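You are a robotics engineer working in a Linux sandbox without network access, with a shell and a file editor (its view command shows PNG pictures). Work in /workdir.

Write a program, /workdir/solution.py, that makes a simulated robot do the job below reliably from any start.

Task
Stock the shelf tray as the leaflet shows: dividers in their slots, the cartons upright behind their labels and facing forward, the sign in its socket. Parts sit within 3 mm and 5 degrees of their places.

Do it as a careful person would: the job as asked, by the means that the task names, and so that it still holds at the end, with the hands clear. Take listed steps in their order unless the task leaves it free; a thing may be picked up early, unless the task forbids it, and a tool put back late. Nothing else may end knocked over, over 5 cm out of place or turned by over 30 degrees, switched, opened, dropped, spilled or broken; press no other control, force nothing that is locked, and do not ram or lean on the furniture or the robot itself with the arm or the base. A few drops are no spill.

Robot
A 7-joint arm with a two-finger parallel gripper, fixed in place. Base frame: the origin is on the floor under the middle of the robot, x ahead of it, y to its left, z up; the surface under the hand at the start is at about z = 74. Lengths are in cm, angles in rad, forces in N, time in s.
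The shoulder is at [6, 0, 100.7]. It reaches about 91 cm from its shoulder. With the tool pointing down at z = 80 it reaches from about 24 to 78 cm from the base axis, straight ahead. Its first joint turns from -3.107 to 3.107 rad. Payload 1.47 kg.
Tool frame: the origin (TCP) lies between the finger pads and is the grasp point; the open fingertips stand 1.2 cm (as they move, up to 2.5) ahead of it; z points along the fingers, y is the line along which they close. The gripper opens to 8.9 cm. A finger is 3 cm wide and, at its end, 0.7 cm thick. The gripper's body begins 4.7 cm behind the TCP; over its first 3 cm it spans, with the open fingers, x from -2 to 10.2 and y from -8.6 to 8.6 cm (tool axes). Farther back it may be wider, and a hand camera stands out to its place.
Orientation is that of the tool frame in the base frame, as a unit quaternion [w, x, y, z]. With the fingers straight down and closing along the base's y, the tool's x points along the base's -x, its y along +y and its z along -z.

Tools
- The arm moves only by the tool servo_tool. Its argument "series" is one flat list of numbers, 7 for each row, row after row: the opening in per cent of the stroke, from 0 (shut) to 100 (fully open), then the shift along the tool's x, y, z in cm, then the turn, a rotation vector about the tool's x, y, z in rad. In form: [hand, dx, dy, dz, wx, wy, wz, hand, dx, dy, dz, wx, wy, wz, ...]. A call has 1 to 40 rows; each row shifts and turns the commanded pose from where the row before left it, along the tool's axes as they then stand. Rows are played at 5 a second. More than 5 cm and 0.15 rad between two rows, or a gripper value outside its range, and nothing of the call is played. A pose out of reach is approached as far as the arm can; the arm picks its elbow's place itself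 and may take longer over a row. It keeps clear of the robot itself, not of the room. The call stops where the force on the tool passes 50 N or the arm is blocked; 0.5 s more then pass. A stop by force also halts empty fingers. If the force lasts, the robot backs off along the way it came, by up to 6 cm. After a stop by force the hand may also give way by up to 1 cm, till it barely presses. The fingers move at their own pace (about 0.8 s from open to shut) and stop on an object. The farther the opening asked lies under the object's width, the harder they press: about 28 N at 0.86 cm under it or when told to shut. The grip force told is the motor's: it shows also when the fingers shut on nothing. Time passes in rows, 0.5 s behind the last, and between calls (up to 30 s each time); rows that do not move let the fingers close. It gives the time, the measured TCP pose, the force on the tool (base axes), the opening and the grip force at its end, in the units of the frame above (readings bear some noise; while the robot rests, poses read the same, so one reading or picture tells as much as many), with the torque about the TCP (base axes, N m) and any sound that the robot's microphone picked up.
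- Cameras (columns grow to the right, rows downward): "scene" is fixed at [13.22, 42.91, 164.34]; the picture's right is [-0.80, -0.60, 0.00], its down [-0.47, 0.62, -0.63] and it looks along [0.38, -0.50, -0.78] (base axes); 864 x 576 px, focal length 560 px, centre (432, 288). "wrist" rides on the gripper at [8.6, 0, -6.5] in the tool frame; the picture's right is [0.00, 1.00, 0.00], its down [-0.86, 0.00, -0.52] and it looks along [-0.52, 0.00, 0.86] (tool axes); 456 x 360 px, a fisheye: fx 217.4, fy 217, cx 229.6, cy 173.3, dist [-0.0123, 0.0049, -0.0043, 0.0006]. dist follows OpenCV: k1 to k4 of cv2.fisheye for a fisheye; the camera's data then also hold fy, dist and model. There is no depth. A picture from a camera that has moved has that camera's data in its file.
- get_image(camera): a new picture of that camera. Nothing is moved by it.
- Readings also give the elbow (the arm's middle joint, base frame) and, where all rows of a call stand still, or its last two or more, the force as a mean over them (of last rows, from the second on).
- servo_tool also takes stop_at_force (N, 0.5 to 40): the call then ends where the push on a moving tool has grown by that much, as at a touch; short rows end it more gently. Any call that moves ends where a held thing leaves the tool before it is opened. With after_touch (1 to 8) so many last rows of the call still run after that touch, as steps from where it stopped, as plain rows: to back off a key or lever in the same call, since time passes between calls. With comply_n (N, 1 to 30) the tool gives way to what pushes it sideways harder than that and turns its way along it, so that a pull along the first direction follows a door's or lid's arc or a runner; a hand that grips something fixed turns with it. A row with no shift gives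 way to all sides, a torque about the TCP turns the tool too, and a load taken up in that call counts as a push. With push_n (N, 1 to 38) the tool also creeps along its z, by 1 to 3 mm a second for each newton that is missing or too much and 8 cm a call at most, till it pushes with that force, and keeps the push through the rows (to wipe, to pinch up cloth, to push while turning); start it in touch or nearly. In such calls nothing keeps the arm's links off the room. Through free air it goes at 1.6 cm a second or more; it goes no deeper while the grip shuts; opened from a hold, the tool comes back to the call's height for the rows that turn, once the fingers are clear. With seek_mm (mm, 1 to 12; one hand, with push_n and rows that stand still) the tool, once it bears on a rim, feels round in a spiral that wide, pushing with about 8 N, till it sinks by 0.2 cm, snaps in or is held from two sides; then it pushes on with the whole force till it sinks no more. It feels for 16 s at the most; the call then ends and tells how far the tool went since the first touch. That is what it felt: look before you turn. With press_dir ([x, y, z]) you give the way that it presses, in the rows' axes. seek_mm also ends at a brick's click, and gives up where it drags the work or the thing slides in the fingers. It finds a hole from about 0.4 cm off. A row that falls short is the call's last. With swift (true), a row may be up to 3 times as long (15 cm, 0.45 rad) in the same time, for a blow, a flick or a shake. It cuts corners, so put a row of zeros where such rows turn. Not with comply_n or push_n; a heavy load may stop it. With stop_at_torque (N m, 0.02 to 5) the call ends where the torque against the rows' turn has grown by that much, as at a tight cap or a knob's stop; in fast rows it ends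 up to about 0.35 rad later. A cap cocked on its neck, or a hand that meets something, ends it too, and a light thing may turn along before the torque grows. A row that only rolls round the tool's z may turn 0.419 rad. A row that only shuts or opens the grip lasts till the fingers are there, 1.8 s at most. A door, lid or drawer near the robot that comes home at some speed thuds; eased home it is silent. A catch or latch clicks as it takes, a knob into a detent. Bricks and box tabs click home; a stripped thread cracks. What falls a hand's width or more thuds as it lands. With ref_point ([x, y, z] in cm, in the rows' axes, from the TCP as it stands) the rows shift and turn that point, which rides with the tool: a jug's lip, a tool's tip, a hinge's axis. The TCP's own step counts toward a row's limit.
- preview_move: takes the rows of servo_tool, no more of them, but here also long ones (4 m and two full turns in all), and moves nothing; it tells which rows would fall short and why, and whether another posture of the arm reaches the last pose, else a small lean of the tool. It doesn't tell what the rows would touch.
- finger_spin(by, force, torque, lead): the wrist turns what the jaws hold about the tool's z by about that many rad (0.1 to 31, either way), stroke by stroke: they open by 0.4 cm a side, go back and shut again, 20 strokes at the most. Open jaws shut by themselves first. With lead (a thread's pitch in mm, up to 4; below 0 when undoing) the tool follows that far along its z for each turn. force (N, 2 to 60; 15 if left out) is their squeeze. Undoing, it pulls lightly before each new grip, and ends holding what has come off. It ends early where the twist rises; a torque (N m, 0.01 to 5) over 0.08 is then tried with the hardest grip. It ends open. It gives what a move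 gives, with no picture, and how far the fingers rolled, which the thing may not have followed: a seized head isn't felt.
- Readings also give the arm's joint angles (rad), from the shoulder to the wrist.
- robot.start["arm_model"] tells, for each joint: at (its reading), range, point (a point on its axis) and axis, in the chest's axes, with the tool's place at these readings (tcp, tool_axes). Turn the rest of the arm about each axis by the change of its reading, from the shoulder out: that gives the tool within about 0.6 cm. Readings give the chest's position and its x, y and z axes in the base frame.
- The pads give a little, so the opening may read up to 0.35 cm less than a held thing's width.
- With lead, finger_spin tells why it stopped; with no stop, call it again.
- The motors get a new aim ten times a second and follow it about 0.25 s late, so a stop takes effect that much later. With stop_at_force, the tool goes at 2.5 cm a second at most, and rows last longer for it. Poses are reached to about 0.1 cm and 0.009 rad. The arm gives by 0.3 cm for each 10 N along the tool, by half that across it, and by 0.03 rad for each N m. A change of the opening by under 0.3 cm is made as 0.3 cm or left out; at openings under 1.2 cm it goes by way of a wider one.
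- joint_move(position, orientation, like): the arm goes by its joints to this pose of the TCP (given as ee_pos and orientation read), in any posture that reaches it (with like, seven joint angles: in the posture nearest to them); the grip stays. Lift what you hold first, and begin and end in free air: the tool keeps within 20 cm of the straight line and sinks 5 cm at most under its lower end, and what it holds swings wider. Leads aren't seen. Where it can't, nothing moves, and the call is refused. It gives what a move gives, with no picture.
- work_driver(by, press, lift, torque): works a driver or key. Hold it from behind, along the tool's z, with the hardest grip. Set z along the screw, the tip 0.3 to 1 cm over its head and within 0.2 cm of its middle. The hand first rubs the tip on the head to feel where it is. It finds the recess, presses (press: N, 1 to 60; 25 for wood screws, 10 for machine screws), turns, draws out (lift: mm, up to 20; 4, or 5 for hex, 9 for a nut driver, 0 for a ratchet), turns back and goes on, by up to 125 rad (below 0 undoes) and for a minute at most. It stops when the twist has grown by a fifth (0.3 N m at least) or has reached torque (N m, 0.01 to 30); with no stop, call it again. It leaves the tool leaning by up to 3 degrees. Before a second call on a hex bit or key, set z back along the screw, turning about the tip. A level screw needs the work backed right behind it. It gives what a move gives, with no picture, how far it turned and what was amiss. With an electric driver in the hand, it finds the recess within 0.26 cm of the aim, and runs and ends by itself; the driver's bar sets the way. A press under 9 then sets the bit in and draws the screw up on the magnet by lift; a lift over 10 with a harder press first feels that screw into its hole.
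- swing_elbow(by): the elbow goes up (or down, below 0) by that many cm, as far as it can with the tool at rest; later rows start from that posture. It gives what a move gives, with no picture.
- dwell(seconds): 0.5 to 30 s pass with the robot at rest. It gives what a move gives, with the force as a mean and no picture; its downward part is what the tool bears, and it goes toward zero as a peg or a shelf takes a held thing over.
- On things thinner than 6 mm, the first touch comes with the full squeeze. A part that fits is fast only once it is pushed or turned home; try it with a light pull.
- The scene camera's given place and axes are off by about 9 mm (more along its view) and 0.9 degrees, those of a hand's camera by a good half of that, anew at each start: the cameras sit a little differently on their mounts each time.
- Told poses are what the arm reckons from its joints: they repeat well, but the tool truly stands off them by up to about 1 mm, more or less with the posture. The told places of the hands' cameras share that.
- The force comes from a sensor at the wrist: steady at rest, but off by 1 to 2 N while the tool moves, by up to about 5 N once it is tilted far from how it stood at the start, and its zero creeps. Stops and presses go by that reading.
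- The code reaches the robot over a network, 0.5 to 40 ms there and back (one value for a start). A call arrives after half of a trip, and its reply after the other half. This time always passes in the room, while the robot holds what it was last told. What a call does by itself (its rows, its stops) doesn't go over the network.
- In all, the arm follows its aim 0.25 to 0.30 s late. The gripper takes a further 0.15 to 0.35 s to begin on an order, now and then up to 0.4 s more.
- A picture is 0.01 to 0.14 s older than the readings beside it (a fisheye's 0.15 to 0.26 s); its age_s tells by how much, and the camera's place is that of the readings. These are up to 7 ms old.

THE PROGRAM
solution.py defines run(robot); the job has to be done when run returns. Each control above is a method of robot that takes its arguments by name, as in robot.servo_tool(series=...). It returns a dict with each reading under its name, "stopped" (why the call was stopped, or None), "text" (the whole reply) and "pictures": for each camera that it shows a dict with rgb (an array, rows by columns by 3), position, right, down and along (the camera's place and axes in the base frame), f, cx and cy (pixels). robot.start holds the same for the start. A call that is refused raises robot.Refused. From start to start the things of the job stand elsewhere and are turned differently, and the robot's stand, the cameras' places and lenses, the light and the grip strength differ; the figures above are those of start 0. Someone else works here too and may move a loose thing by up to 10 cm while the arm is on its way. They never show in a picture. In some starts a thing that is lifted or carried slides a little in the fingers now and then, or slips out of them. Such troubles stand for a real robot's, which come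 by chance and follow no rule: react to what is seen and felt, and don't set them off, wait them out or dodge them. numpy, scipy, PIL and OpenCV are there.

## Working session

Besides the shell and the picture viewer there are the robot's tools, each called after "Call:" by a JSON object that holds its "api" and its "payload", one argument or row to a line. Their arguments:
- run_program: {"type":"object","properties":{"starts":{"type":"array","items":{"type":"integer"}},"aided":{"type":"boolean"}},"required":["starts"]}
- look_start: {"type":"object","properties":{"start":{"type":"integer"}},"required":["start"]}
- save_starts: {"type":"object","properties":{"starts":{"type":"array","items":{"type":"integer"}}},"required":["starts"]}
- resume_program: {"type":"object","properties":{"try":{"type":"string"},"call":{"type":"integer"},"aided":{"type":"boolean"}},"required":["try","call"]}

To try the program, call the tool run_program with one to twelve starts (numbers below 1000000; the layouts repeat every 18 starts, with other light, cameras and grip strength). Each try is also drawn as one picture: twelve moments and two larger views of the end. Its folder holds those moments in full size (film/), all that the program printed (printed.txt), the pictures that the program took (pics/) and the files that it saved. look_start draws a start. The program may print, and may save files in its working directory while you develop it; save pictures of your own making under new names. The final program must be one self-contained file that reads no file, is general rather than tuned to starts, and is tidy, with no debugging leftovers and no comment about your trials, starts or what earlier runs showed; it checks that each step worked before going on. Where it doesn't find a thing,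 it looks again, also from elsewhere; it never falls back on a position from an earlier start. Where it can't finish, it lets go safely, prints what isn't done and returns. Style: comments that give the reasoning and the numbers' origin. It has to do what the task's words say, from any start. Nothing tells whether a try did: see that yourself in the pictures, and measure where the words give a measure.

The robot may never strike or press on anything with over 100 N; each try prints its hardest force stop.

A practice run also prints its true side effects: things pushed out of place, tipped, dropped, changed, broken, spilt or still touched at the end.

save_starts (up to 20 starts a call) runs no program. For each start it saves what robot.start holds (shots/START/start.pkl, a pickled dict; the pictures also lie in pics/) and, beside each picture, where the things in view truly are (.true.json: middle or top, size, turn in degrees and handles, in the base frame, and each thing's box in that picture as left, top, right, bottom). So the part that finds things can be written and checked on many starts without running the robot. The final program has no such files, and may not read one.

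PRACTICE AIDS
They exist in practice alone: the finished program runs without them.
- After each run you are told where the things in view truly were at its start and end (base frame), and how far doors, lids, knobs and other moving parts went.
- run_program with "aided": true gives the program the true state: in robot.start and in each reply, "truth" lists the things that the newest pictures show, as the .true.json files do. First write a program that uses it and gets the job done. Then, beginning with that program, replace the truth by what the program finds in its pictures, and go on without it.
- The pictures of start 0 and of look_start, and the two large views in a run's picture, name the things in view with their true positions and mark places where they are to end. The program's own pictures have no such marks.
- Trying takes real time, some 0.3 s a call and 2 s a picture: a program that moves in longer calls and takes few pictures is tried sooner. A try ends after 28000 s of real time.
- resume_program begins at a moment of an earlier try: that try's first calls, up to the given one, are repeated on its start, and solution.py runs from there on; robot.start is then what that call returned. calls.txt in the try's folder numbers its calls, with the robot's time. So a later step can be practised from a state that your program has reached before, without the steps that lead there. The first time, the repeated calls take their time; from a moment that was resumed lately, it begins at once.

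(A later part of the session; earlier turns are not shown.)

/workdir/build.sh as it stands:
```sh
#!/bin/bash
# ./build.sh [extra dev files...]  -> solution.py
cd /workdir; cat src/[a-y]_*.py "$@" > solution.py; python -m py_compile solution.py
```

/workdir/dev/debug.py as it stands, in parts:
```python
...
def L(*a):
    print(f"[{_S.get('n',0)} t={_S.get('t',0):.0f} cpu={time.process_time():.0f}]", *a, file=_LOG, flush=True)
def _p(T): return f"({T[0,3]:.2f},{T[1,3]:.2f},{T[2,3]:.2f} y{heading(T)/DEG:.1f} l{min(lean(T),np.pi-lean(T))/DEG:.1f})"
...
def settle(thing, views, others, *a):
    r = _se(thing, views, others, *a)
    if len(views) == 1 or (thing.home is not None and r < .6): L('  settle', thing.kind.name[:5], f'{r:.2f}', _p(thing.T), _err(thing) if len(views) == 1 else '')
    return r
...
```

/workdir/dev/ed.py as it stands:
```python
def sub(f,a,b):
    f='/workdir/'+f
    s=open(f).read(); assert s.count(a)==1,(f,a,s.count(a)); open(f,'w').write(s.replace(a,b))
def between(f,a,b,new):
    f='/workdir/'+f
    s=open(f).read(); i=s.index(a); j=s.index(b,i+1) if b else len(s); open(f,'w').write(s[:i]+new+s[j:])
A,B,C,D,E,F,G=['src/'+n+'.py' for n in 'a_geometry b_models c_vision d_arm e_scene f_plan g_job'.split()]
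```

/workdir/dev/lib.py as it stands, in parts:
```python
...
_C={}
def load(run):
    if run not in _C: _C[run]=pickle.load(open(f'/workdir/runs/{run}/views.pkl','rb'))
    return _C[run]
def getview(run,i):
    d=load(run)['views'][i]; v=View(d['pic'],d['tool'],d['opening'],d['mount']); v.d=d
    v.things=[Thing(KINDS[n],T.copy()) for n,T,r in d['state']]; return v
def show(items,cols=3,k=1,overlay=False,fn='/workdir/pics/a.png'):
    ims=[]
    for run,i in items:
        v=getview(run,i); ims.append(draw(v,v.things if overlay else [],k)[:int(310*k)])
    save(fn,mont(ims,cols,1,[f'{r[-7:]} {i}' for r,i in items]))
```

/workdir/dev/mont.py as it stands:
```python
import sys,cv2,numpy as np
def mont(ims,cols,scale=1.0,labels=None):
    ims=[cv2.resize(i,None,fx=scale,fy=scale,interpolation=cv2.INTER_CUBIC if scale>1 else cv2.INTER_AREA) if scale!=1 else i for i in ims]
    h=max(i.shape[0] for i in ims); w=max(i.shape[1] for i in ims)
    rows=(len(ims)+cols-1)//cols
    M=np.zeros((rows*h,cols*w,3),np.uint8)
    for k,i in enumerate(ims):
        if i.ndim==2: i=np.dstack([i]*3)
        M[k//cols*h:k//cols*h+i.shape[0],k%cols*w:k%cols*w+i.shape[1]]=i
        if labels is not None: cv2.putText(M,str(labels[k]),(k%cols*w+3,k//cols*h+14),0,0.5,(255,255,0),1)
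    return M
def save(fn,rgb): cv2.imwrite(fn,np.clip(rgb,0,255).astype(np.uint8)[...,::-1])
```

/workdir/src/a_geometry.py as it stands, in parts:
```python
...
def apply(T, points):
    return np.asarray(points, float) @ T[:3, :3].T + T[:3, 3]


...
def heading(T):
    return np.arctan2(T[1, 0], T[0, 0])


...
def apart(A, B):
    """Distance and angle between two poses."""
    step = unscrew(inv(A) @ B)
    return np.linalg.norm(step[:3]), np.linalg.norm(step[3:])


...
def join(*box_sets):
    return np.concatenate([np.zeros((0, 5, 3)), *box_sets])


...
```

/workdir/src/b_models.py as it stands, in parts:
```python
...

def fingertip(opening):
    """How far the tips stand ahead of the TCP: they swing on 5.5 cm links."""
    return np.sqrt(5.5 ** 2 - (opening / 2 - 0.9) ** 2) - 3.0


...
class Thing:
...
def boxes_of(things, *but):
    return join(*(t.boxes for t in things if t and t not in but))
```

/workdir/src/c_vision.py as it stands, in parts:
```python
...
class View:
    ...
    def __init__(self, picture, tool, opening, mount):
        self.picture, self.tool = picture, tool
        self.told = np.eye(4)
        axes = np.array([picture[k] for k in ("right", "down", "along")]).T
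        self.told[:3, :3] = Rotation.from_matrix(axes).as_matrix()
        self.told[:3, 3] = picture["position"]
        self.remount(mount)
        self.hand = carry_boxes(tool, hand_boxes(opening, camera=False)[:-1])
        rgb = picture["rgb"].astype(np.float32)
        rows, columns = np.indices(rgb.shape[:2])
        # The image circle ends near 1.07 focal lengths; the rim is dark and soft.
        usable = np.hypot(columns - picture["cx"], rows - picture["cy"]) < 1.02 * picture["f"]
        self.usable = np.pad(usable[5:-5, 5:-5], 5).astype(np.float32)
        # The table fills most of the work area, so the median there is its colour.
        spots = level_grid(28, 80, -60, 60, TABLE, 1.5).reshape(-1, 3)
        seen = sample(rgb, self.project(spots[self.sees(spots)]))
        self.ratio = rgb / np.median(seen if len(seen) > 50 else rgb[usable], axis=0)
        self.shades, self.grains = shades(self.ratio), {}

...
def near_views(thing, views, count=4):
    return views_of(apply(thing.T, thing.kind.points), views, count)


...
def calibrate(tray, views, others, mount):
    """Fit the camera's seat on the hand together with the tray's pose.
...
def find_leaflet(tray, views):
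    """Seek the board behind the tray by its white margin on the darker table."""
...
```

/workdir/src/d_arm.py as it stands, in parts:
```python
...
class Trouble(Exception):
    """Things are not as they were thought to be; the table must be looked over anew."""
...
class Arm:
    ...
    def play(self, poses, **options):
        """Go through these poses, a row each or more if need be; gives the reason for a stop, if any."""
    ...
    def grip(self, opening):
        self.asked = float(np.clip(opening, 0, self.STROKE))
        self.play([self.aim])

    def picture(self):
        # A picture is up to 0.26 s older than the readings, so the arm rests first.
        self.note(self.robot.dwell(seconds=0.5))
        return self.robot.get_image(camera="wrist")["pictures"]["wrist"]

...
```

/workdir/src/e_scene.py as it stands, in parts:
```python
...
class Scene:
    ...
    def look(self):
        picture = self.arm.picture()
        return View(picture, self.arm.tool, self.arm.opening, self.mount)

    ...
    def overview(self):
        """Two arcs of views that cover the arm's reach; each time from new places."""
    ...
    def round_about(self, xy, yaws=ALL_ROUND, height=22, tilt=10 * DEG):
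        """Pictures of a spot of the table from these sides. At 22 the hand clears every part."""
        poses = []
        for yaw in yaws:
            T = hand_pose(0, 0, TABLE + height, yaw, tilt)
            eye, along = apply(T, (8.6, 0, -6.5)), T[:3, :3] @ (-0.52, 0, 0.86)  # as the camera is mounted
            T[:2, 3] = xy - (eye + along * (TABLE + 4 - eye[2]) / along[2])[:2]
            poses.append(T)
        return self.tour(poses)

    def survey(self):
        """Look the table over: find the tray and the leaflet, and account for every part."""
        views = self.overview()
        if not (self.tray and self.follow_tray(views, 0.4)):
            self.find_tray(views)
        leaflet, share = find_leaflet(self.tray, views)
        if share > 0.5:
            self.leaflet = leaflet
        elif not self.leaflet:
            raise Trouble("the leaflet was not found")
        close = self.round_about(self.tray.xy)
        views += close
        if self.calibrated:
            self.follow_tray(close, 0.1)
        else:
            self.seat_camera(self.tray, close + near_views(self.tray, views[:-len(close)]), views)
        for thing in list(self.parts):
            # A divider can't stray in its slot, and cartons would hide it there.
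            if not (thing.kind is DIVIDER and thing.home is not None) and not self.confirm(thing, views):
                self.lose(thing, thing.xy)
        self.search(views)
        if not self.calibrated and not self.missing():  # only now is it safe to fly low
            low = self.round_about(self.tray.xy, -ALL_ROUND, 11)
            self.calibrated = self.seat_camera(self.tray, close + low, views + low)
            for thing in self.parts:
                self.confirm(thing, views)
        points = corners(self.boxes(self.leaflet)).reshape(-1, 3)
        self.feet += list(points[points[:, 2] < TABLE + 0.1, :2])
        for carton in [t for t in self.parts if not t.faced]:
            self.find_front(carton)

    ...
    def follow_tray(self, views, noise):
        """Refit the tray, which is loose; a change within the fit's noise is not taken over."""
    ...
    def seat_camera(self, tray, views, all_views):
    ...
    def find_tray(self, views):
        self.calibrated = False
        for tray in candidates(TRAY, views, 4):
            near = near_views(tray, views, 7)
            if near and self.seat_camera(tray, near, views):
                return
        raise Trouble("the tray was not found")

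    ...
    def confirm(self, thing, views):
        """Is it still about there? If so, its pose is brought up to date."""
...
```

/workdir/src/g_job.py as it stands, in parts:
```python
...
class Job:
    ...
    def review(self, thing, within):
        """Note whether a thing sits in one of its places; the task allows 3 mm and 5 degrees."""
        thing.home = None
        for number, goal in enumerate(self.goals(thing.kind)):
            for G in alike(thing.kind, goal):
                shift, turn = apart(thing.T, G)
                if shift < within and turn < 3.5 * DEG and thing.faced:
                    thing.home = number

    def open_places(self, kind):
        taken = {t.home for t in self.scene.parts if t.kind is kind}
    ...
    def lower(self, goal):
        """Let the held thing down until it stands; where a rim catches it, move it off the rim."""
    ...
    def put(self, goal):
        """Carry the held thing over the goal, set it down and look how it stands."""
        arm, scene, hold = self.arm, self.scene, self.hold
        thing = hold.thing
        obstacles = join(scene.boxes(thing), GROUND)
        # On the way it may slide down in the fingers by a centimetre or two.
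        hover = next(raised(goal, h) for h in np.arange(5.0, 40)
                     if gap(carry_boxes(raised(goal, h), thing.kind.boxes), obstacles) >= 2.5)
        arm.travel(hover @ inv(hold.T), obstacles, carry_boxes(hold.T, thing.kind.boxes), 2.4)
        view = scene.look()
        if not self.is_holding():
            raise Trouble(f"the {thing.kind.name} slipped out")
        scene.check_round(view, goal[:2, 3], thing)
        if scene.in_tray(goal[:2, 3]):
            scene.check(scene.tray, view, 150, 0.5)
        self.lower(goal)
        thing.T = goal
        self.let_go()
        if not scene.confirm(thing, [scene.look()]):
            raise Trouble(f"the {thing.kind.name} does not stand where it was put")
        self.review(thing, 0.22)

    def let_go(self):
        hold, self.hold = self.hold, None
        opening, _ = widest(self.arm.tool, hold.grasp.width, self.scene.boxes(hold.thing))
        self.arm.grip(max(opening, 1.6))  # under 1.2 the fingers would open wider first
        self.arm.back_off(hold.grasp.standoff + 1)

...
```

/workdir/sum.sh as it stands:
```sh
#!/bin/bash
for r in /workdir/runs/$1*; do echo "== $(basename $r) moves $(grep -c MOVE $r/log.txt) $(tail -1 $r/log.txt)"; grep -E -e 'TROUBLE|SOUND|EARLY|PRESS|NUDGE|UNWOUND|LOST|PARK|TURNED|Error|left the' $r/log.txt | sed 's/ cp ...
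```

```bash
cd /workdir/dev; python - <<'X'
from ed import *
sub(C,'''        self.told[:3, 3] = picture["position"]
''','''        # The picture's own place is told up to 2 mm off the tool's, by which the arm is steered.
        self.told[:3, 3] = apply(tool, CAMERA)
''')
sub(B,'''def fingertip(opening):''','''CAMERA, SIGHT = (8.6, 0, -6.5), (-0.52, 0, 0.86)  # the hand camera's place and view in the tool frame


def fingertip(opening):''')
sub(E,"apply(T, (8.6, 0, -6.5)), T[:3, :3] @ (-0.52, 0, 0.86)  # as the camera is mounted","apply(T, CAMERA), T[:3, :3] @ SIGHT")
X
cat > t51.py <<'E'
from lib import *
import lib
for run in sys.argv[1:]:
    d=load(run); V=d['views']
    # rotation between told camera and told tool, split in base and tool part
    R0=None; A=[];b=[]
    for v in V:
        cam=np.array([v['pic'][k] for k in ('right','down','along')]).T; Rt=v['tool'][:3,:3]; rel=Rt.T@Rotation.from_matrix(cam).as_matrix()
        if R0 is None: R0=rel
        b.append(Rotation.from_matrix(rel@R0.T).as_rotvec()); A.append(np.c_[Rt.T,np.eye(3)])
    A=np.concatenate(A);b=np.concatenate(b); x=np.linalg.lstsq(A,b,rcond=None)[0]
    print(run,'rot base',x[:3]/DEG,'res',(np.std(A@x-b)/DEG).round(3))
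    n=next(i for i,v in enumerate(V) if v['opening']<8)
    vs=[getview(run,i) for i in range(n)]; th=getview(run,n).things; tray=th[0]; others=boxes_of(th,tray)
    high=[v for v in vs if v.tool[2,3]>101]; low=[v for v in vs if v.tool[2,3]<88]; close=vs[10:15]
    near=near_views(tray,high)
    for nm,S in (('close+near',close+near),('close+low',close+low),('all',close+low+near),('all7',close+low+near_views(tray,high,7)),('low+near',low+near)):
        t=Thing(TRAY,tray.T); m,sh=calibrate(t,S,others,V[n]['mount'])
        print(f'   {nm:11}',len(S),t.T[:2,3]-np.round(t.T[:2,3]),f'{heading(t.T)/DEG:.2f}',m[:3],m[3:]/DEG,f'{sh:.2f}')
    lib._C.clear()
E
python t51.py 016_start{13,15,100,102,104,105}
```

```text
016_start13 rot base [ 0.03  0.01 -0.11] res 0.044
   close+near  9 [-0. -0.] 0.00 [-0.01  0.3   0.12] [0.06 0.09 0.26] 0.89
   close+low   10 [-0.   -0.01] 0.12 [-0.01  0.29  0.11] [0.03 0.1  0.12] 0.90
   all         14 [-0.   -0.01] -0.00 [-0.01  0.29  0.12] [0.04 0.09 0.25] 0.89
   all7        17 [-0.   -0.01] -0.02 [-0.    0.3   0.11] [0.05 0.06 0.26] 0.90
   low+near    9 [-0.   -0.01] -0.01 [-0.02  0.29  0.11] [0.05 0.1  0.25] 0.89
016_start15 rot base [0.03 0.02 0.02] res 0.044
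   close+near  9 [-0.01 -0.02] 0.07 [-0.25  0.09  1.  ] [-0.33 -0.07  0.59] 0.83
   close+low   10 [ 0.01 -0.01] 0.19 [-0.2   0.07  0.99] [-0.38 -0.17  0.42] 0.85
   all         14 [ 0.   -0.01] 0.02 [-0.2   0.08  0.99] [-0.32 -0.17  0.6 ] 0.83
   all7        17 [ 0.   -0.01] -0.02 [-0.19  0.08  0.99] [-0.33 -0.21  0.63] 0.82
   low+near    9 [ 0.01 -0.01] 0.03 [-0.19  0.09  0.99] [-0.3  -0.19  0.58] 0.82
016_start100 rot base [-0.02  0.03 -0.08] res 0.046
   close+near  9 [-0.04 -0.01] -0.01 [-0.08  0.13  0.52] [0.19 0.16 0.01] 0.88
   close+low   10 [-0.03 -0.02] 0.23 [-0.14  0.05  0.52] [ 0.04  0.27 -0.22] 0.90
   all         14 [-0.03 -0.02] 0.02 [-0.13  0.08  0.52] [ 0.12  0.25 -0.01] 0.89
   all7        17 [-0.03 -0.02] 0.01 [-0.13  0.09  0.52] [0.13 0.24 0.01] 0.89
   low+near    9 [-0.02 -0.02] 0.01 [-0.12  0.09  0.52] [ 0.17  0.21 -0.01] 0.89
016_start102 rot base [-0.04  0.02 -0.05] res 0.047
   close+near  9 [-0.02 -0.03] 0.03 [ 0.4  -0.32  0.21] [ 0.09 -0.13  0.46] 0.89
   close+low   10 [-0.01 -0.01] 0.23 [ 0.36 -0.34  0.2 ] [ 0.07 -0.06  0.26] 0.90
   all         14 [-0.01 -0.01] 0.03 [ 0.37 -0.33  0.2 ] [ 0.08 -0.08  0.46] 0.89
   all7        17 [-0.01 -0.02] 0.01 [ 0.37 -0.32  0.21] [ 0.1  -0.1   0.48] 0.90
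   low+near    9 [-0.   -0.01] 0.04 [ 0.37 -0.33  0.2 ] [ 0.1  -0.11  0.45] 0.89
016_start104 rot base [-0.01  0.01  0.01] res 0.046
   close+near  9 [-0.04 -0.01] 0.11 [-0.04  0.05 -0.2 ] [-0.21  0.3   0.15] 0.82
   close+low   10 [-0.03 -0.02] 0.21 [-0.03  0.07 -0.22] [-0.18  0.27  0.  ] 0.84
   all         14 [-0.03 -0.02] 0.09 [-0.03  0.07 -0.22] [-0.16  0.27  0.14] 0.83
   all7        17 [-0.03 -0.01] 0.03 [-0.02  0.07 -0.22] [-0.17  0.25  0.19] 0.81
   low+near    9 [-0.02 -0.01] 0.08 [-0.02  0.08 -0.22] [-0.15  0.25  0.13] 0.82
016_start105 rot base [-0.04  0.    0.08] res 0.045
   close+near  9 [-0.05 -0.05] -0.02 [-0.33  0.34 -0.16] [-0.29  0.51 -0.11] 0.89
   close+low   10 [-0.05 -0.03] 0.33 [-0.42  0.25 -0.17] [-0.45  0.68 -0.45] 0.89
   all         14 [-0.05 -0.03] -0.01 [-0.4   0.28 -0.17] [-0.39  0.62 -0.11] 0.89
   all7        17 [-0.05 -0.03] -0.01 [-0.39  0.28 -0.17] [-0.39  0.58 -0.13] 0.89
   low+near    9 [-0.04 -0.02] -0.01 [-0.37  0.28 -0.17] [-0.36  0.53 -0.14] 0.88
```

```bash
cd /workdir/dev; python - <<'X'
from ed import *
between(E,"        views = self.overview()\n","        for thing in list(self.parts):",'''        wide = self.overview()
        if not (self.tray and self.follow_tray(wide, 0.4)):
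            self.find_tray(wide)
        leaflet, share = find_leaflet(self.tray, wide)
        if share > 0.5:
            self.leaflet = leaflet
        elif not self.leaflet:
            raise Trouble("the leaflet was not found")
        close = self.round_about(self.tray.xy)
        views, of_tray = wide + close, near_views(self.tray, wide, 7) + close
        if self.calibrated:
            self.follow_tray(close, 0.1)
        else:
            self.seat_camera(self.tray, of_tray, views)
''')
sub(E,"self.seat_camera(self.tray, close + low, views + low)","self.seat_camera(self.tray, of_tray + low, views)")
X
cd ..; grep -B4 'fingers met' runs/016_start100/log.txt | grep -E 'servo 2. F|servo 3 ' | sed 's/ cpu=[0-9]*//' | cut -c1-200; grep -B12 'fingers met' runs/016_start105/log.txt | sed 's/ cpu=[0-9]*//; s/ q \[.*\] / /' | cut -c1-170; cd dev; python - <<'E'
from lib import *
show([('016_start100',65),('016_start100',64)],2,2,True)
E
```

```text
[391 t=757]    servo 3  [50.74, 7.1, 89.21] f [0.6, 0.7, -0.5] g 5.43 0.0 q [ 0.05  0.04  0.11  2.23 -0.    0.87  0.15]  
[392 t=760]    servo 21 F [50.71, 7.0, 87.44] f [0.6, 0.4, -0.4] g 5.43 0.0 q [ 0.05  0.07  0.11  2.25 -0.    0.82  0.15] stopped in row 12: the force on the tool changed by as much as was ask 
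[444 t=839]    servo 3  [50.7, 7.11, 89.23] f [0.7, 0.7, -0.4] g 5.4 0.1 q [-0.17  0.04  0.33  2.22 -0.02  0.88  0.17]  
[445 t=842]    servo 21 F [50.7, 7.04, 87.46] f [0.5, 0.4, 0.0] g 5.4 0.0 q [-0.17  0.07  0.33  2.24 -0.03  0.83  0.17] stopped in row 12: the force on the tool changed by as much as was ask 
[497 t=922]    servo 3  [50.72, 7.17, 89.27] f [0.6, 0.9, -0.6] g 5.4 0.0 q [-0.38  0.04  0.54  2.22 -0.03  0.88  0.18]  
[499 t=926]    servo 21 F [50.75, 7.08, 87.45] f [0.9, 0.6, 0.0] g 5.4 0.1 q [-0.37  0.08  0.53  2.25 -0.05  0.83  0.19] stopped in row 13: the force on the tool changed by as much as was ask 
[551 t=1005]    servo 3  [50.65, 7.11, 89.21] f [0.7, 0.9, -0.7] g 5.4 0.1 q [-0.43  0.04  0.6   2.23 -0.04  0.88  0.18]  
[552 t=1008]    servo 21 F [50.65, 7.02, 87.49] f [1.0, 0.4, -0.6] g 5.4 0.2 q [-0.43  0.08  0.59  2.25 -0.06  0.83  0.2 ] stopped in row 12: the force on the tool changed by as much as was ask 
[604 t=1086]    servo 3  [50.8, 7.12, 89.24] f [0.8, 0.9, -0.8] g 5.4 0.0 q [-0.67  0.06  0.83  2.23 -0.04  0.88  0.19]  
[605 t=1089]    servo 21 F [50.79, 7.14, 87.42] f [0.7, 0.8, -0.5] g 5.4 0.1 q [-0.75  0.11  0.92  2.25 -0.11  0.83  0.23] stopped in row 12: the force on the tool changed by as much as was ask 
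[658 t=1170]    servo 3  [50.77, 7.06, 89.28] f [0.9, 1.0, -0.7] g 5.4 0.0 q [-0.31  0.04  0.47  2.22 -0.03  0.88  0.17]  
[659 t=1172]    servo 21 F [50.8, 7.07, 87.46] f [1.0, 0.8, 0.0] g 5.4 0.2 q [-0.3   0.08  0.47  2.24 -0.05  0.83  0.18] stopped in row 12: the force on the tool changed by as much as was ask 
[180 t=332]    servo 6  [47.14, 7.73, 86.84] f [0.4, -0.3, 0.1] g 3.4 0.0  
[182 t=334]   view 35
[182 t=334]   settle divid 0.94 (50.92,7.60,74.60 y0.3 l0.0) err[ 0.02 -0.2   0.    0.25]
[182 t=334]   placed (0, array([-0.  , -0.01]))
[182 t=334] MOVE divider (51.44,-18.00,74.60 y0.1 l0.0) -> (0.00,-12.80,0.60 y0.0 l0.0) cost 1.50 open 2.2 grasp (0.00,0.00,5.39 y0.0 l0.0)
[183 t=335]    servo 1  [47.15, 7.72, 86.81] f [0.5, -0.4, 0.1] g 2.2 0.1  
[184 t=338]    servo 12  [51.5, -18.09, 86.19] f [0.4, -0.2, 0.2] g 2.2 0.1  
[186 t=339]   view 36
[186 t=339]   settle divid 0.85 (51.50,-18.00,74.60 y0.2 l0.0) err[ 0.5  -0.2   0.    0.15]
[187 t=341]    servo 3  [51.55, -18.08, 84.17] f [0.2, -0.1, 0.4] g 2.2 0.0  
[188 t=345]    servo 21 F [51.6, -18.08, 81.42] f [0.1, 0.5, 1.3] g 2.2 0.0 stopped in row 18: the force on the tool changed by as much as was ask 
[189 t=346]    servo 5  [51.55, -18.03, 87.38] f [0.1, 0.4, 0.1] g 2.2 0.1  
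[189 t=346] TROUBLE the fingers met something on their way to the divider ['0.83']
```

View /workdir/pics/a.png

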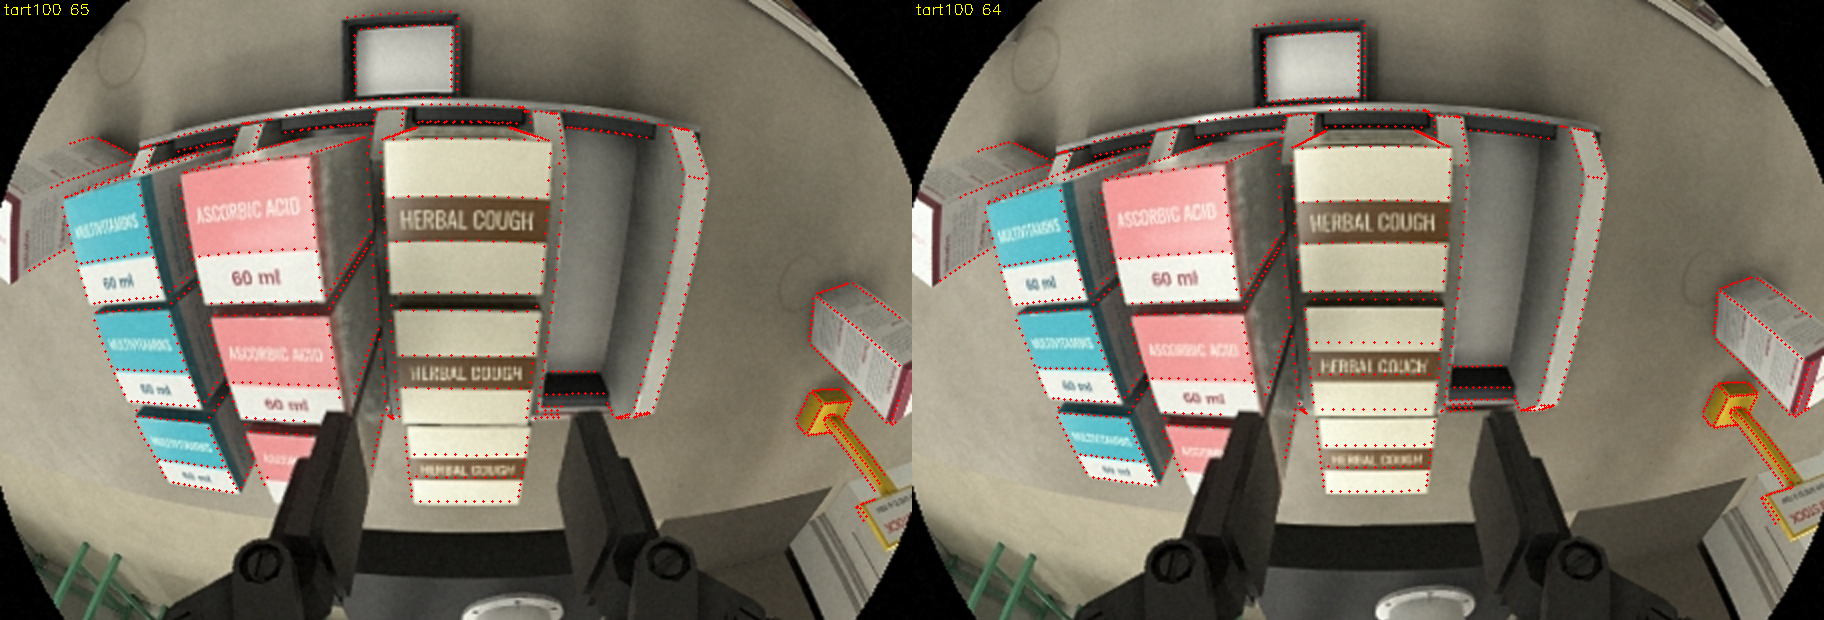

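```bash
cd /workdir/dev; python - <<'X'
from ed import *
between(G,"        self.lower(goal)\n","    def let_go",'''        self.lower(goal)
        slid = apart(arm.tool @ hold.T, goal)[0] > 0.4
        thing.T = goal
        self.let_go()
        # From straight above, a divider that is askew in its slot looks much like a seated one.
        views = [scene.look()]
        if slid or not scene.confirm(thing, views) or not self.review(thing, 0.2):
            if not scene.confirm(thing, views + scene.round_about(thing.xy)):
                raise Trouble(f"the {thing.kind.name} does not stand where it was put")
            self.review(thing, 0.23)

''')
sub(G,'''                    thing.home = number
''','''                    thing.home = number
        return thing.home is not None
''')
sub('dev/debug.py',"if len(views) == 1 or (thing.home is not None and r < .6):","if len(views) == 1 or (len(views) < 7 and _S['n'] > 65) or (thing.home is not None and r < .6):")
sub('dev/debug.py',"L('  settle', thing.kind.name[:5], f'{r:.2f}',","L('  settle' + '*' * (len(views) > 1), thing.kind.name[:5], f'{r:.2f}',")
X
cat > drops.py <<'E'


# ======== development: artificial drops ========
DROPS = dict(divider=2, carton=3, sign=1)
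_travel, _follow = Arm.travel, Arm.follow
def _t(arm, target, obstacles, load=join(), margin=1.5):
    if 'rng' not in _S:
        _S['rng'] = np.random.default_rng(int(abs(arm.robot.start['pictures']['wrist']['rgb'].sum())) % 100000); _S['left'] = dict(DROPS)
    kind = {0: None, 1: 'carton', 4: 'divider', 3: 'sign'}[len(load)]
    _S['drop'] = bool(kind and _S['left'][kind] and _S['rng'].random() < dict(divider=.45, carton=.28, sign=1)[kind])
    if _S['drop']: _S['left'][kind] -= 1
    return _travel(arm, target, obstacles, load, margin)
def _f(arm, poses):
    if _S.get('drop'):
        _S['drop'] = False
        k = int(_S['rng'].integers(5, len(poses))); asked = arm.asked
        _follow(arm, poses[:k]); arm.asked = min(8.9, max(1.6, arm.opening + .5))
        arm.play(poses[k:k + 4]); L('DROP at row', k, 'of', len(poses), _p(arm.tool)); arm.grip(asked)
        raise Trouble('dropped on purpose')
    return _follow(arm, poses)
Arm.travel, Arm.follow = _t, _f
E
cd ..; sed -i 's/TROUBLE|SOUND/TROUBLE|DROP|SOUND/; s/|TURNED//' sum.sh; ./build.sh dev/debug.py dev/drops.py
```

```text
(no output)
```

Call:
{"api": "run_program", "payload": {
  "starts": [110,111,112,113,114],
  "aided": true
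}}

```text
start 110: the program ran to its end; ended at 2124 s after 1089 calls; force stops 0; side effects: none; picture: runs/017_start110/film.png
truly, at the start (base frame, cm): shelf divider middle [41.6, 27.4, 77.0], turned -90.0 degrees; shelf divider middle [48.6, 30.8, 77.0], turned -89.0 degrees; shelf divider middle [41.6, 23.1, 77.0], turned -81.0 degrees; shelf divider middle [45.8, -17.0, 77.0], turned -94.0 degrees; shelf divider middle [52.6, -22.1, 77.0], turned -96.0 degrees; multivitamin carton middle [68.1, -19.0, 79.5], turned 79.0 degrees; multivitamin carton middle [55.9, 23.9, 79.5], turned -82.0 degrees; multivitamin carton middle [76.8, 42.5, 79.5], turned -75.0 degrees; ascorbic acid carton middle [52.2, 49.1, 79.7], turned -50.0 degrees; ascorbic acid carton middle [68.9, -27.6, 79.7], turned -18.0 degrees; ascorbic acid carton middle [59.5, -16.3, 79.7], turned -101.0 degrees; cough syrup carton middle [56.9, 38.3, 79.3], turned 7.0 degrees; cough syrup carton middle [68.3, -38.8, 79.3], turned -122.0 degrees; cough syrup carton middle [54.3, -38.1, 79.3], turned -164.0 degrees; allergy syrup carton middle [69.1, 39.9, 79.3], turned -124.0 degrees; allergy syrup carton middle [54.5, -28.6, 79.3], turned -98.0 degrees
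truly, at the end (base frame, cm): shelf divider middle [55.9, -7.8, 77.6], turned -90.0 degrees; shelf divider middle [55.9, -1.4, 77.6], turned 90.0 degrees; shelf divider middle [56.0, 4.9, 77.6], turned -90.0 degrees; shelf divider middle [56.0, 11.4, 77.6], turned -90.0 degrees; shelf divider middle [55.9, 17.8, 77.6], turned -90.0 degrees; multivitamin carton middle [50.9, 14.6, 80.1], turned -89.0 degrees; multivitamin carton middle [61.1, 14.5, 80.1], turned -90.0 degrees; multivitamin carton middle [56.0, 14.6, 80.1], turned -90.0 degrees; ascorbic acid carton middle [61.0, 8.1, 80.3], turned -90.0 degrees; ascorbic acid carton middle [56.0, 8.2, 80.3], turned -90.0 degrees; ascorbic acid carton middle [51.1, 8.2, 80.3], turned -90.0 degrees; cough syrup carton middle [61.0, 1.8, 79.9], turned -90.0 degrees; cough syrup carton middle [55.9, 1.8, 79.9], turned -90.0 degrees; cough syrup carton middle [51.1, 1.8, 79.9], turned -90.0 degrees; allergy syrup carton middle [61.0, -4.6, 79.9], turned -90.0 degrees; allergy syrup carton middle [71.2, -6.5, 76.3], turned -180.0 degrees
dropped on purpose
dropped on purpose
dropped on purpose
dropped on purpose
no way was found to place a allergy syrup carton
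no way was found to place a allergy syrup carton
no way was found to place a allergy syrup carton
no way was found to place a allergy syrup carton
dropped on purpose
Not done: 2 x allergy syrup carton not in place.

start 111: the program ran to its end; ended at 2297 s after 1153 calls; force stops 0; side effects: none; picture: runs/017_start111/film.png
truly, at the start (base frame, cm): shelf divider middle [41.3, 31.2, 77.0], turned -102.0 degrees; shelf divider middle [39.6, 36.6, 77.0], turned -90.0 degrees; shelf divider middle [37.4, 40.9, 77.0], turned -89.0 degrees; shelf divider middle [39.4, -11.7, 77.0], turned -97.0 degrees; shelf divider middle [38.8, -16.0, 77.0], turned -90.0 degrees; multivitamin carton middle [60.9, -10.4, 79.5], turned 95.0 degrees; multivitamin carton middle [53.7, 29.5, 79.5], turned -80.0 degrees; multivitamin carton middle [66.3, 50.4, 79.5], turned -112.0 degrees; ascorbic acid carton middle [44.9, 46.5, 79.7], turned -93.0 degrees; ascorbic acid carton middle [60.4, -26.8, 79.7], turned 177.0 degrees; ascorbic acid carton middle [53.6, -11.4, 79.7], turned 82.0 degrees; cough syrup carton middle [52.7, 41.6, 79.3], turned 1.0 degrees; cough syrup carton middle [68.8, -29.5, 79.3], turned -143.0 degrees; cough syrup carton middle [45.6, -29.1, 79.3], turned 171.0 degrees; allergy syrup carton middle [67.5, 41.7, 79.3], turned -73.0 degrees; allergy syrup carton middle [52.4, -21.3, 79.3], turned -100.0 degrees
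truly, at the end (base frame, cm): shelf divider middle [51.1, 16.3, 77.6], turned 90.0 degrees; shelf divider middle [51.0, 10.0, 77.6], turned 90.0 degrees; shelf divider middle [51.1, 3.6, 77.6], turned -90.0 degrees; shelf divider middle [51.0, -2.8, 77.6], turned -90.0 degrees; shelf divider middle [51.0, 22.8, 77.6], turned 90.0 degrees; multivitamin carton middle [46.1, 19.6, 80.1], turned -90.0 degrees; multivitamin carton middle [56.0, 19.7, 80.1], turned -90.0 degrees; multivitamin carton middle [51.1, 19.6, 80.1], turned -90.0 degrees; ascorbic acid carton middle [56.0, 13.3, 80.3], turned -90.0 degrees; ascorbic acid carton middle [46.0, 13.2, 80.3], turned -90.0 degrees; ascorbic acid carton middle [51.2, 13.2, 80.3], turned -90.0 degrees; cough syrup carton middle [46.1, 6.8, 79.9], turned -90.0 degrees; cough syrup carton middle [50.9, 6.8, 79.9], turned -90.0 degrees; cough syrup carton middle [55.9, 6.9, 79.9], turned -90.0 degrees; allergy syrup carton middle [51.0, 0.5, 79.9], turned -91.0 degrees; allergy syrup carton middle [56.0, 0.3, 79.9], turned -90.0 degrees
dropped on purpose
dropped on purpose
dropped on purpose
dropped on purpose
dropped on purpose
the arm stopped: stopped in row 28: the held thing left the tool; the commanded pose is now the measured one

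start 112: the program ran to its end; ended at 1700 s after 885 calls; force stops 0; side effects: none; picture: runs/017_start112/film.png
truly, at the start (base frame, cm): shelf divider middle [40.3, 20.0, 77.0], turned -94.0 degrees; shelf divider middle [36.8, 26.8, 77.0], turned -96.0 degrees; shelf divider middle [37.8, 31.5, 77.0], turned -95.0 degrees; shelf divider middle [39.4, -17.6, 77.0], turned -90.0 degrees; shelf divider middle [35.9, -23.8, 77.0], turned -97.0 degrees; multivitamin carton middle [66.0, -22.1, 79.5], turned -112.0 degrees; multivitamin carton middle [52.9, 20.6, 79.5], turned -96.0 degrees; multivitamin carton middle [68.7, 37.8, 79.5], turned -99.0 degrees; ascorbic acid carton middle [51.6, 45.4, 79.7], turned -92.0 degrees; ascorbic acid carton middle [61.9, -34.7, 79.7], turned 9.0 degrees; ascorbic acid carton middle [51.7, -23.6, 79.7], turned -108.0 degrees; cough syrup carton middle [52.4, 35.8, 79.3], turned -6.0 degrees; cough syrup carton middle [70.6, -30.8, 79.3], turned -107.0 degrees; cough syrup carton middle [48.2, -41.5, 79.3], turned -165.0 degrees; allergy syrup carton middle [51.3, 28.4, 79.3], turned -100.0 degrees; allergy syrup carton middle [53.5, -30.8, 79.3], turned -103.0 degrees
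truly, at the end (base frame, cm): shelf divider middle [50.9, 6.4, 77.6], turned -90.0 degrees; shelf divider middle [50.9, -6.4, 77.6], turned -90.0 degrees; shelf divider middle [51.0, -12.9, 77.6], turned -90.0 degrees; shelf divider middle [51.0, 12.8, 77.6], turned -90.0 degrees; shelf divider middle [51.0, 0.0, 77.6], turned -90.0 degrees; multivitamin carton middle [68.0, 2.9, 76.2], turned -2.0 degrees; multivitamin carton middle [56.0, 9.5, 80.1], turned -90.0 degrees; multivitamin carton middle [46.0, 9.6, 80.1], turned -90.0 degrees; ascorbic acid carton middle [51.0, 3.1, 80.3], turned -90.0 degrees; ascorbic acid carton middle [45.9, 3.2, 80.3], turned -90.0 degrees; ascorbic acid carton middle [56.0, 3.1, 80.3], turned -90.0 degrees; cough syrup carton middle [46.0, -3.3, 79.9], turned -90.0 degrees; cough syrup carton middle [51.0, -3.2, 79.9], turned -90.0 degrees; cough syrup carton middle [55.9, -3.3, 79.9], turned -90.0 degrees; allergy syrup carton middle [55.9, -9.7, 79.9], turned -90.0 degrees; allergy syrup carton middle [46.0, -9.7, 79.9], turned -90.0 degrees
dropped on purpose
the arm stopped: stopped in row 5: the held thing left the tool; the commanded pose is now the measured one
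dropped on purpose
no way was found to place a multivitamin carton
no way was found to place a multivitamin carton
no way was found to place a multivitamin carton
no way was found to place a multivitamin carton
dropped on purpose
dropped on purpose
Not done: 1 x multivitamin carton not in place.

start 113: the program ran to its end; ended at 2025 s after 1092 calls; force stops 0; side effects: none; picture: runs/017_start113/film.png
truly, at the start (base frame, cm): shelf divider middle [38.2, 13.6, 77.0], turned -85.0 degrees; shelf divider middle [44.7, 21.4, 77.0], turned -95.0 degrees; shelf divider middle [39.7, 27.9, 77.0], turned -97.0 degrees; shelf divider middle [37.1, -23.8, 77.0], turned -83.0 degrees; shelf divider middle [40.8, -35.1, 77.0], turned -83.0 degrees; multivitamin carton middle [61.4, -27.1, 79.5], turned 85.0 degrees; multivitamin carton middle [52.9, 14.4, 79.5], turned -75.0 degrees; multivitamin carton middle [68.0, 32.9, 79.5], turned 140.0 degrees; ascorbic acid carton middle [61.1, 38.7, 79.7], turned -90.0 degrees; ascorbic acid carton middle [73.3, -33.1, 79.7], turned -64.0 degrees; ascorbic acid carton middle [50.6, -27.2, 79.7], turned -93.0 degrees; cough syrup carton middle [52.6, 27.5, 79.3], turned 10.0 degrees; cough syrup carton middle [58.9, -46.9, 79.3], turned -94.0 degrees; cough syrup carton middle [51.5, -45.3, 79.3], turned -154.0 degrees; allergy syrup carton middle [60.8, 25.2, 79.3], turned -110.0 degrees; allergy syrup carton middle [58.6, -34.3, 79.3], turned -72.0 degrees
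truly, at the end (base frame, cm): shelf divider middle [51.0, -5.1, 77.6], turned -90.0 degrees; shelf divider middle [51.1, -17.8, 77.6], turned -90.0 degrees; shelf divider middle [51.0, 7.8, 77.6], turned 90.0 degrees; shelf divider middle [51.0, -11.4, 77.6], turned 90.0 degrees; shelf divider middle [51.1, 1.3, 77.6], turned -90.0 degrees; multivitamin carton middle [46.0, 4.5, 80.1], turned -90.0 degrees; multivitamin carton middle [56.0, 4.5, 80.1], turned -90.0 degrees; multivitamin carton middle [51.0, 4.5, 80.1], turned -91.0 degrees; ascorbic acid carton middle [46.0, -1.8, 80.3], turned -90.0 degrees; ascorbic acid carton middle [51.0, -1.9, 80.3], turned -90.0 degrees; ascorbic acid carton middle [56.0, -1.8, 80.3], turned -90.0 degrees; cough syrup carton middle [46.1, -8.3, 79.9], turned -90.0 degrees; cough syrup carton middle [51.0, -8.2, 79.9], turned -90.0 degrees; cough syrup carton middle [56.0, -8.3, 79.9], turned -90.0 degrees; allergy syrup carton middle [56.0, -14.6, 79.9], turned -90.0 degrees; allergy syrup carton middle [46.1, -14.5, 79.9], turned -89.0 degrees
dropped on purpose
dropped on purpose
the arm stopped: stopped in row 6: the held thing left the tool; the commanded pose is now the measured one
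the arm stopped: stopped in row 6: the held thing left the tool; the commanded pose is now the measured one
the arm stopped: stopped in row 6: the held thing left the tool; the commanded pose is now the measured one
dropped on purpose
dropped on purpose
dropped on purpose

start 114: the program ran to its end; ended at 2157 s after 1118 calls; force stops 0; side effects: st vitc was dropped, not set down; st sign was dropped, not set down; picture: runs/017_start114/film.png
truly, at the start (base frame, cm): shelf divider middle [38.1, 22.2, 77.0], turned -88.0 degrees; shelf divider middle [37.0, 26.8, 77.0], turned -90.0 degrees; shelf divider middle [39.7, 34.3, 77.0], turned -121.0 degrees; shelf divider middle [35.2, -18.1, 77.0], turned -92.0 degrees; shelf divider middle [38.5, -30.0, 77.0], turned -69.0 degrees; multivitamin carton middle [61.6, -24.7, 79.5], turned 161.0 degrees; multivitamin carton middle [52.2, 22.6, 79.5], turned -103.0 degrees; multivitamin carton middle [68.4, 34.8, 79.5], turned -82.0 degrees; ascorbic acid carton middle [48.6, 43.7, 79.7], turned -58.0 degrees; ascorbic acid carton middle [60.6, -33.1, 79.7], turned 26.0 degrees; ascorbic acid carton middle [52.2, -22.6, 79.7], turned -75.0 degrees; cough syrup carton middle [51.7, 30.6, 79.3], turned 69.0 degrees; cough syrup carton middle [61.0, -45.3, 79.3], turned -122.0 degrees; cough syrup carton middle [49.9, -40.6, 79.3], turned -161.0 degrees; allergy syrup carton middle [59.4, 32.2, 79.3], turned -117.0 degrees; allergy syrup carton middle [52.5, -33.2, 79.3], turned -91.0 degrees
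truly, at the end (base frame, cm): shelf divider middle [50.9, -12.8, 77.6], turned -90.0 degrees; shelf divider middle [50.9, -6.4, 77.6], turned -90.0 degrees; shelf divider middle [51.1, 12.7, 77.6], turned 90.0 degrees; shelf divider middle [51.0, 6.4, 77.6], turned -90.0 degrees; shelf divider middle [51.0, 0.0, 77.6], turned 90.0 degrees; multivitamin carton middle [56.0, 9.6, 80.1], turned -90.0 degrees; multivitamin carton middle [51.0, 9.5, 80.1], turned -90.0 degrees; multivitamin carton middle [46.1, 9.5, 80.1], turned -90.0 degrees; ascorbic acid carton middle [50.9, 3.2, 80.3], turned -90.0 degrees; ascorbic acid carton middle [46.0, 3.1, 80.3], turned -90.0 degrees; ascorbic acid carton middle [56.1, 3.2, 80.3], turned -90.0 degrees; cough syrup carton middle [55.9, -3.2, 79.9], turned -90.0 degrees; cough syrup carton middle [46.0, -3.2, 79.9], turned -90.0 degrees; cough syrup carton middle [51.1, -3.2, 79.9], turned -90.0 degrees; allergy syrup carton middle [56.1, -9.7, 79.9], turned -91.0 degrees; allergy syrup carton middle [51.0, -9.7, 79.9], turned -90.0 degrees
dropped on purpose
dropped on purpose
the arm stopped: stopped in row 5: the held thing left the tool; the commanded pose is now the measured one
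dropped on purpose
dropped on purpose
dropped on purpose
dropped on purpose
```

```bash
cd /workdir; for r in 114 110 112; do echo == $r; grep -E 'DROP|LOST|PARK|TROUBLE|admit True|SOUND' runs/017_start$r/log.txt | sed 's/ t=[0-9]* cpu=[0-9]*//' | grep -v 'dropped on purpose' | awk -F'[][]' '$2>65' | cut -c1-170; done
```

```text
== 114
[129] DROP at row 15 of 22 (48.20,-2.24,86.04 y1.6 l0.1)
[130] LOST divider (48.21,-2.25,80.62 y1.6 l0.1)
[193]   admit True div 0.86(38.51,-8.84,76.74 y-176.9 l89.5)* div 0.85(38.51,-8.84,76.74 y-176.9 l89.5) div 0.85(38.51,-8.84,76.74 y-176.9 l89.5) div 0.85(38.51,-8.83,76.
[193] MOVE divider (38.51,-8.84,76.74 y-176.9 l89.5) -> PARK(37.50,-28.00,82.20 y90.0 l90.0) cost 2.58 open 8.2 grasp (-0.40,2.25,3.00 y-144.0 l90.0)
[229] MOVE divider (37.45,-27.88,82.20 y89.7 l90.0) -> PARK(37.50,-25.00,74.00 y0.0 l0.0) cost 2.80 open 3.4 grasp (-0.81,0.00,5.03 y0.0 l48.0)
[278] DROP at row 5 of 20 (35.62,-20.68,85.99 y-0.2 l0.4)
[279] LOST divider (35.63,-20.84,80.63 y-0.1 l0.2)
[325]   admit True div 0.94(37.22,-24.64,74.00 y-0.3 l0.0)* div 0.36(20.83,-68.38,74.00 y45.2 l0.0) div 0.30(51.56,-13.13,74.60 y3.0 l0.0) div 0.25(50.95,-6.44,74.60 y0.3
[395] TROUBLE the arm stopped: stopped in row 5: the held thing left the tool; the commanded pose is now the measured one ['0.89']
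[395] LOST multivitamin carton (61.57,-24.75,82.27 y-109.0 l0.2)
[441]   admit True mul 0.94(61.71,-24.84,74.00 y-109.1 l0.0)* mul 0.54(61.62,-25.13,74.00 y71.7 l0.0) mul 0.28(45.92,9.52,74.60 y-1.5 l0.0) mul 0.26(50.59,9.03,74.60 y0.1
[535] DROP at row 24 of 62 (56.61,-23.40,99.19 y-88.5 l0.1)
[536] LOST ascorbic acid carton (56.62,-23.33,88.58 y-178.5 l0.1)
[598]   admit True asc 0.92(59.93,-26.79,76.20 y173.7 l89.3) asc 0.92(59.93,-26.79,76.21 y72.3 l89.3)* asc 0.92(59.93,-26.79,76.21 y174.5 l89.3) asc 0.92(59.93,-26.79,76.
[604] MOVE ascorbic acid carton (59.93,-26.79,76.21 y174.4 l89.3) -> PARK(35.06,-30.35,76.20 y-178.9 l90.0) cost 1.92 open 6.6 grasp (1.74,-0.00,7.30 y-0.0 l84.0)
[613] DROP at row 13 of 26 (45.72,-27.02,92.20 y21.8 l6.1)
[614] LOST ascorbic acid carton (38.97,-29.74,90.29 y-158.7 l89.8)
[673]   admit True asc 0.93(47.61,-28.47,76.21 y154.4 l89.4)* asc 0.93(47.61,-28.47,76.21 y155.1 l89.4) asc 0.93(47.61,-28.47,76.21 y155.3 l89.4) asc 0.92(47.59,-28.47,76
[682] MOVE ascorbic acid carton (47.61,-28.47,76.21 y154.4 l89.4) -> PARK(35.06,-30.35,76.20 y-178.9 l90.0) cost 3.03 open 6.6 grasp (0.90,-0.00,9.99 y-180.0 l72.0)
[692] DROP at row 6 of 21 (56.58,-27.88,91.53 y3.7 l17.4)
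[693] LOST ascorbic acid carton (46.70,-28.46,90.34 y148.6 l89.5)
[753]   admit True asc 0.92(48.93,-28.10,76.24 y85.6 l89.9) asc 0.92(48.93,-28.10,76.24 y85.5 l89.9) asc 0.92(48.93,-28.10,76.24 y85.7 l89.9) asc 0.92(48.93,-28.10,76.24 
[759] MOVE ascorbic acid carton (48.93,-28.10,76.24 y85.8 l89.9) -> PARK(44.94,-24.65,76.20 y1.1 l90.0) cost 2.07 open 6.6 grasp (0.94,0.00,9.80 y-0.0 l84.0)
[797] MOVE ascorbic acid carton (45.01,-24.59,76.20 y1.4 l90.0) -> PARK(40.00,-27.50,74.00 y30.0 l0.0) cost 4.13 open 6.6 grasp (1.50,0.00,8.03 y-0.0 l48.0)
[1002] DROP at row 15 of 46 (44.60,-36.84,104.24 y-51.6 l0.3)
[1003] LOST sign (44.59,-36.94,88.62 y38.4 l0.4)
[1049]   admit True sig 0.84(43.38,-39.35,74.00 y28.5 l0.0)* sig 0.27(42.76,-41.76,74.00 y52.5 l0.0) sig 0.27(60.83,0.05,74.60 y4.9 l0.0) sig 0.13(46.37,-35.15,74.00 y70.
== 110
[115] DROP at row 19 of 30 (55.85,-0.98,95.00 y0.3 l0.2)
[116] LOST divider (55.89,-0.99,89.60 y0.3 l0.1)
[178]   admit True div 0.92(55.00,2.19,75.93 y176.3 l9.9)* div 0.92(55.00,2.19,75.93 y-3.7 l9.9) div 0.92(55.00,2.19,75.93 y-3.7 l9.9) div 0.92(55.00,2.19,75.93 y176.3 l9
[178] MOVE divider (55.00,2.19,75.93 y176.3 l9.9) -> PARK(45.00,37.50,74.00 y150.0 l0.0) cost 2.72 open 1.9 grasp (-0.00,-0.00,6.09 y180.0 l0.0)
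[221] DROP at row 6 of 27 (40.74,25.18,90.01 y-0.9 l0.4)
[222] LOST divider (40.84,25.22,84.61 y-0.9 l0.2)
[268]   admit True div 0.87(41.60,27.28,74.00 y-1.0 l0.0)* div 0.43(15.48,-73.62,74.00 y45.6 l0.0) div 0.40(19.55,-69.45,74.00 y45.6 l0.0) div 0.32(55.95,17.71,74.60 y-0.
[525] DROP at row 18 of 20 (61.00,-4.54,98.57 y-90.0 l0.2)
[526] LOST allergy syrup carton (61.03,-4.55,88.64 y0.0 l0.2)
[588]   admit True all 0.86(71.06,-1.11,76.31 y-68.0 l89.6)* all 0.86(71.06,-1.11,76.31 y-66.8 l89.7) all 0.86(71.06,-1.11,76.31 y-68.8 l89.6) all 0.86(71.06,-1.11,76.31 
[598] DROP at row 14 of 24 (63.52,8.34,98.80 y-91.1 l0.2)
[599] LOST allergy syrup carton (63.51,8.16,88.69 y-1.1 l0.3)
[659]   admit True all 0.90(71.10,15.10,76.30 y88.3 l89.0)* all 0.89(71.10,15.10,76.30 y1.6 l89.0) all 0.89(71.10,15.09,76.30 y90.1 l89.1) all 0.89(71.10,15.09,76.30 y90.
[684] TROUBLE no way was found to place a allergy syrup carton ['0.96']
[730] TROUBLE no way was found to place a allergy syrup carton ['0.88']
[777] TROUBLE no way was found to place a allergy syrup carton ['0.90']
[824] TROUBLE no way was found to place a allergy syrup carton ['0.93']
[881] DROP at row 34 of 45 (64.36,1.59,104.28 y-74.6 l0.2)
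[882] LOST sign (64.33,1.66,88.69 y-164.5 l0.2)
[946]   admit True sig 0.78(65.02,-1.46,77.00 y179.3 l62.0)* sig 0.77(65.03,-1.46,76.99 y179.2 l62.0) sig 0.77(65.03,-1.46,76.99 y179.0 l62.2) sig 0.75(65.00,-1.46,77.00 
[946] MOVE sign (65.02,-1.46,77.00 y179.3 l62.0) -> PARK(52.90,-24.10,76.01 y30.0 l83.7) cost 4.19 open 3.8 grasp (2.25,-0.00,6.84 y-180.0 l72.0)
[984] MOVE sign (52.97,-24.22,76.01 y30.1 l83.7) -> PARK(60.00,-20.00,74.00 y-120.0 l0.0) cost 8.13 open 3.8 grasp (2.15,0.00,7.05 y-0.0 l60.0)
== 112
[72] DROP at row 34 of 54 (49.17,8.44,95.29 y28.2 l0.3)
[73] LOST divider (49.11,8.52,89.68 y-151.8 l0.2)
[119]   admit True div 0.91(48.99,10.47,74.60 y60.0 l0.0)* div 0.41(58.07,4.14,74.60 y90.0 l0.0) div 0.35(50.92,-12.99,74.60 y0.6 l0.0) div 0.32(50.85,12.65,74.60 y-0.4 l
[241] TROUBLE the arm stopped: stopped in row 5: the held thing left the tool; the commanded pose is now the measured one ['1.00']
[241] LOST multivitamin carton (65.84,-22.08,81.64 y-22.3 l0.3)
[287]   admit True mul 0.89(65.58,-21.96,74.00 y-22.3 l0.0)* mul 0.31(45.81,9.57,74.60 y-2.9 l0.0) mul 0.30(56.57,8.99,74.60 y-0.7 l0.0) mul 0.30(50.47,8.99,74.60 y0.4 l0
[297] DROP at row 13 of 20 (57.16,5.53,93.97 y-3.3 l0.2)
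[298] LOST multivitamin carton (57.21,5.60,83.67 y-3.2 l0.1)
[361]   admit True mul 0.90(67.72,-2.72,76.26 y113.6 l89.6) mul 0.90(67.72,-2.72,76.26 y116.2 l89.7)* mul 0.90(67.72,-2.72,76.26 y111.0 l89.6) mul 0.90(67.72,-2.72,76.26 
[405] TROUBLE no way was found to place a multivitamin carton ['0.91']
[452] TROUBLE no way was found to place a multivitamin carton ['0.88']
[498] TROUBLE no way was found to place a multivitamin carton ['0.92']
[545] TROUBLE no way was found to place a multivitamin carton ['0.90']
[600] DROP at row 9 of 31 (61.10,-32.79,99.48 y93.6 l0.2)
[601] LOST ascorbic acid carton (61.14,-32.83,88.74 y93.6 l0.1)
[647]   admit True asc 0.98(61.91,-34.79,74.00 y98.7 l0.0)* asc 0.34(44.96,4.16,74.60 y-0.1 l0.0) asc 0.26(50.97,3.01,74.60 y-0.1 l0.0) asc 0.25(56.84,2.53,74.60 y-0.3 l0
[837] DROP at row 47 of 50 (61.66,0.03,104.17 y90.2 l0.2)
[838] LOST sign (61.65,-0.16,88.59 y-179.8 l0.2)
[884]   admit True sig 0.77(61.75,-0.11,74.60 y0.1 l0.0)* sig 0.76(61.75,-0.11,74.60 y0.1 l0.0)
```

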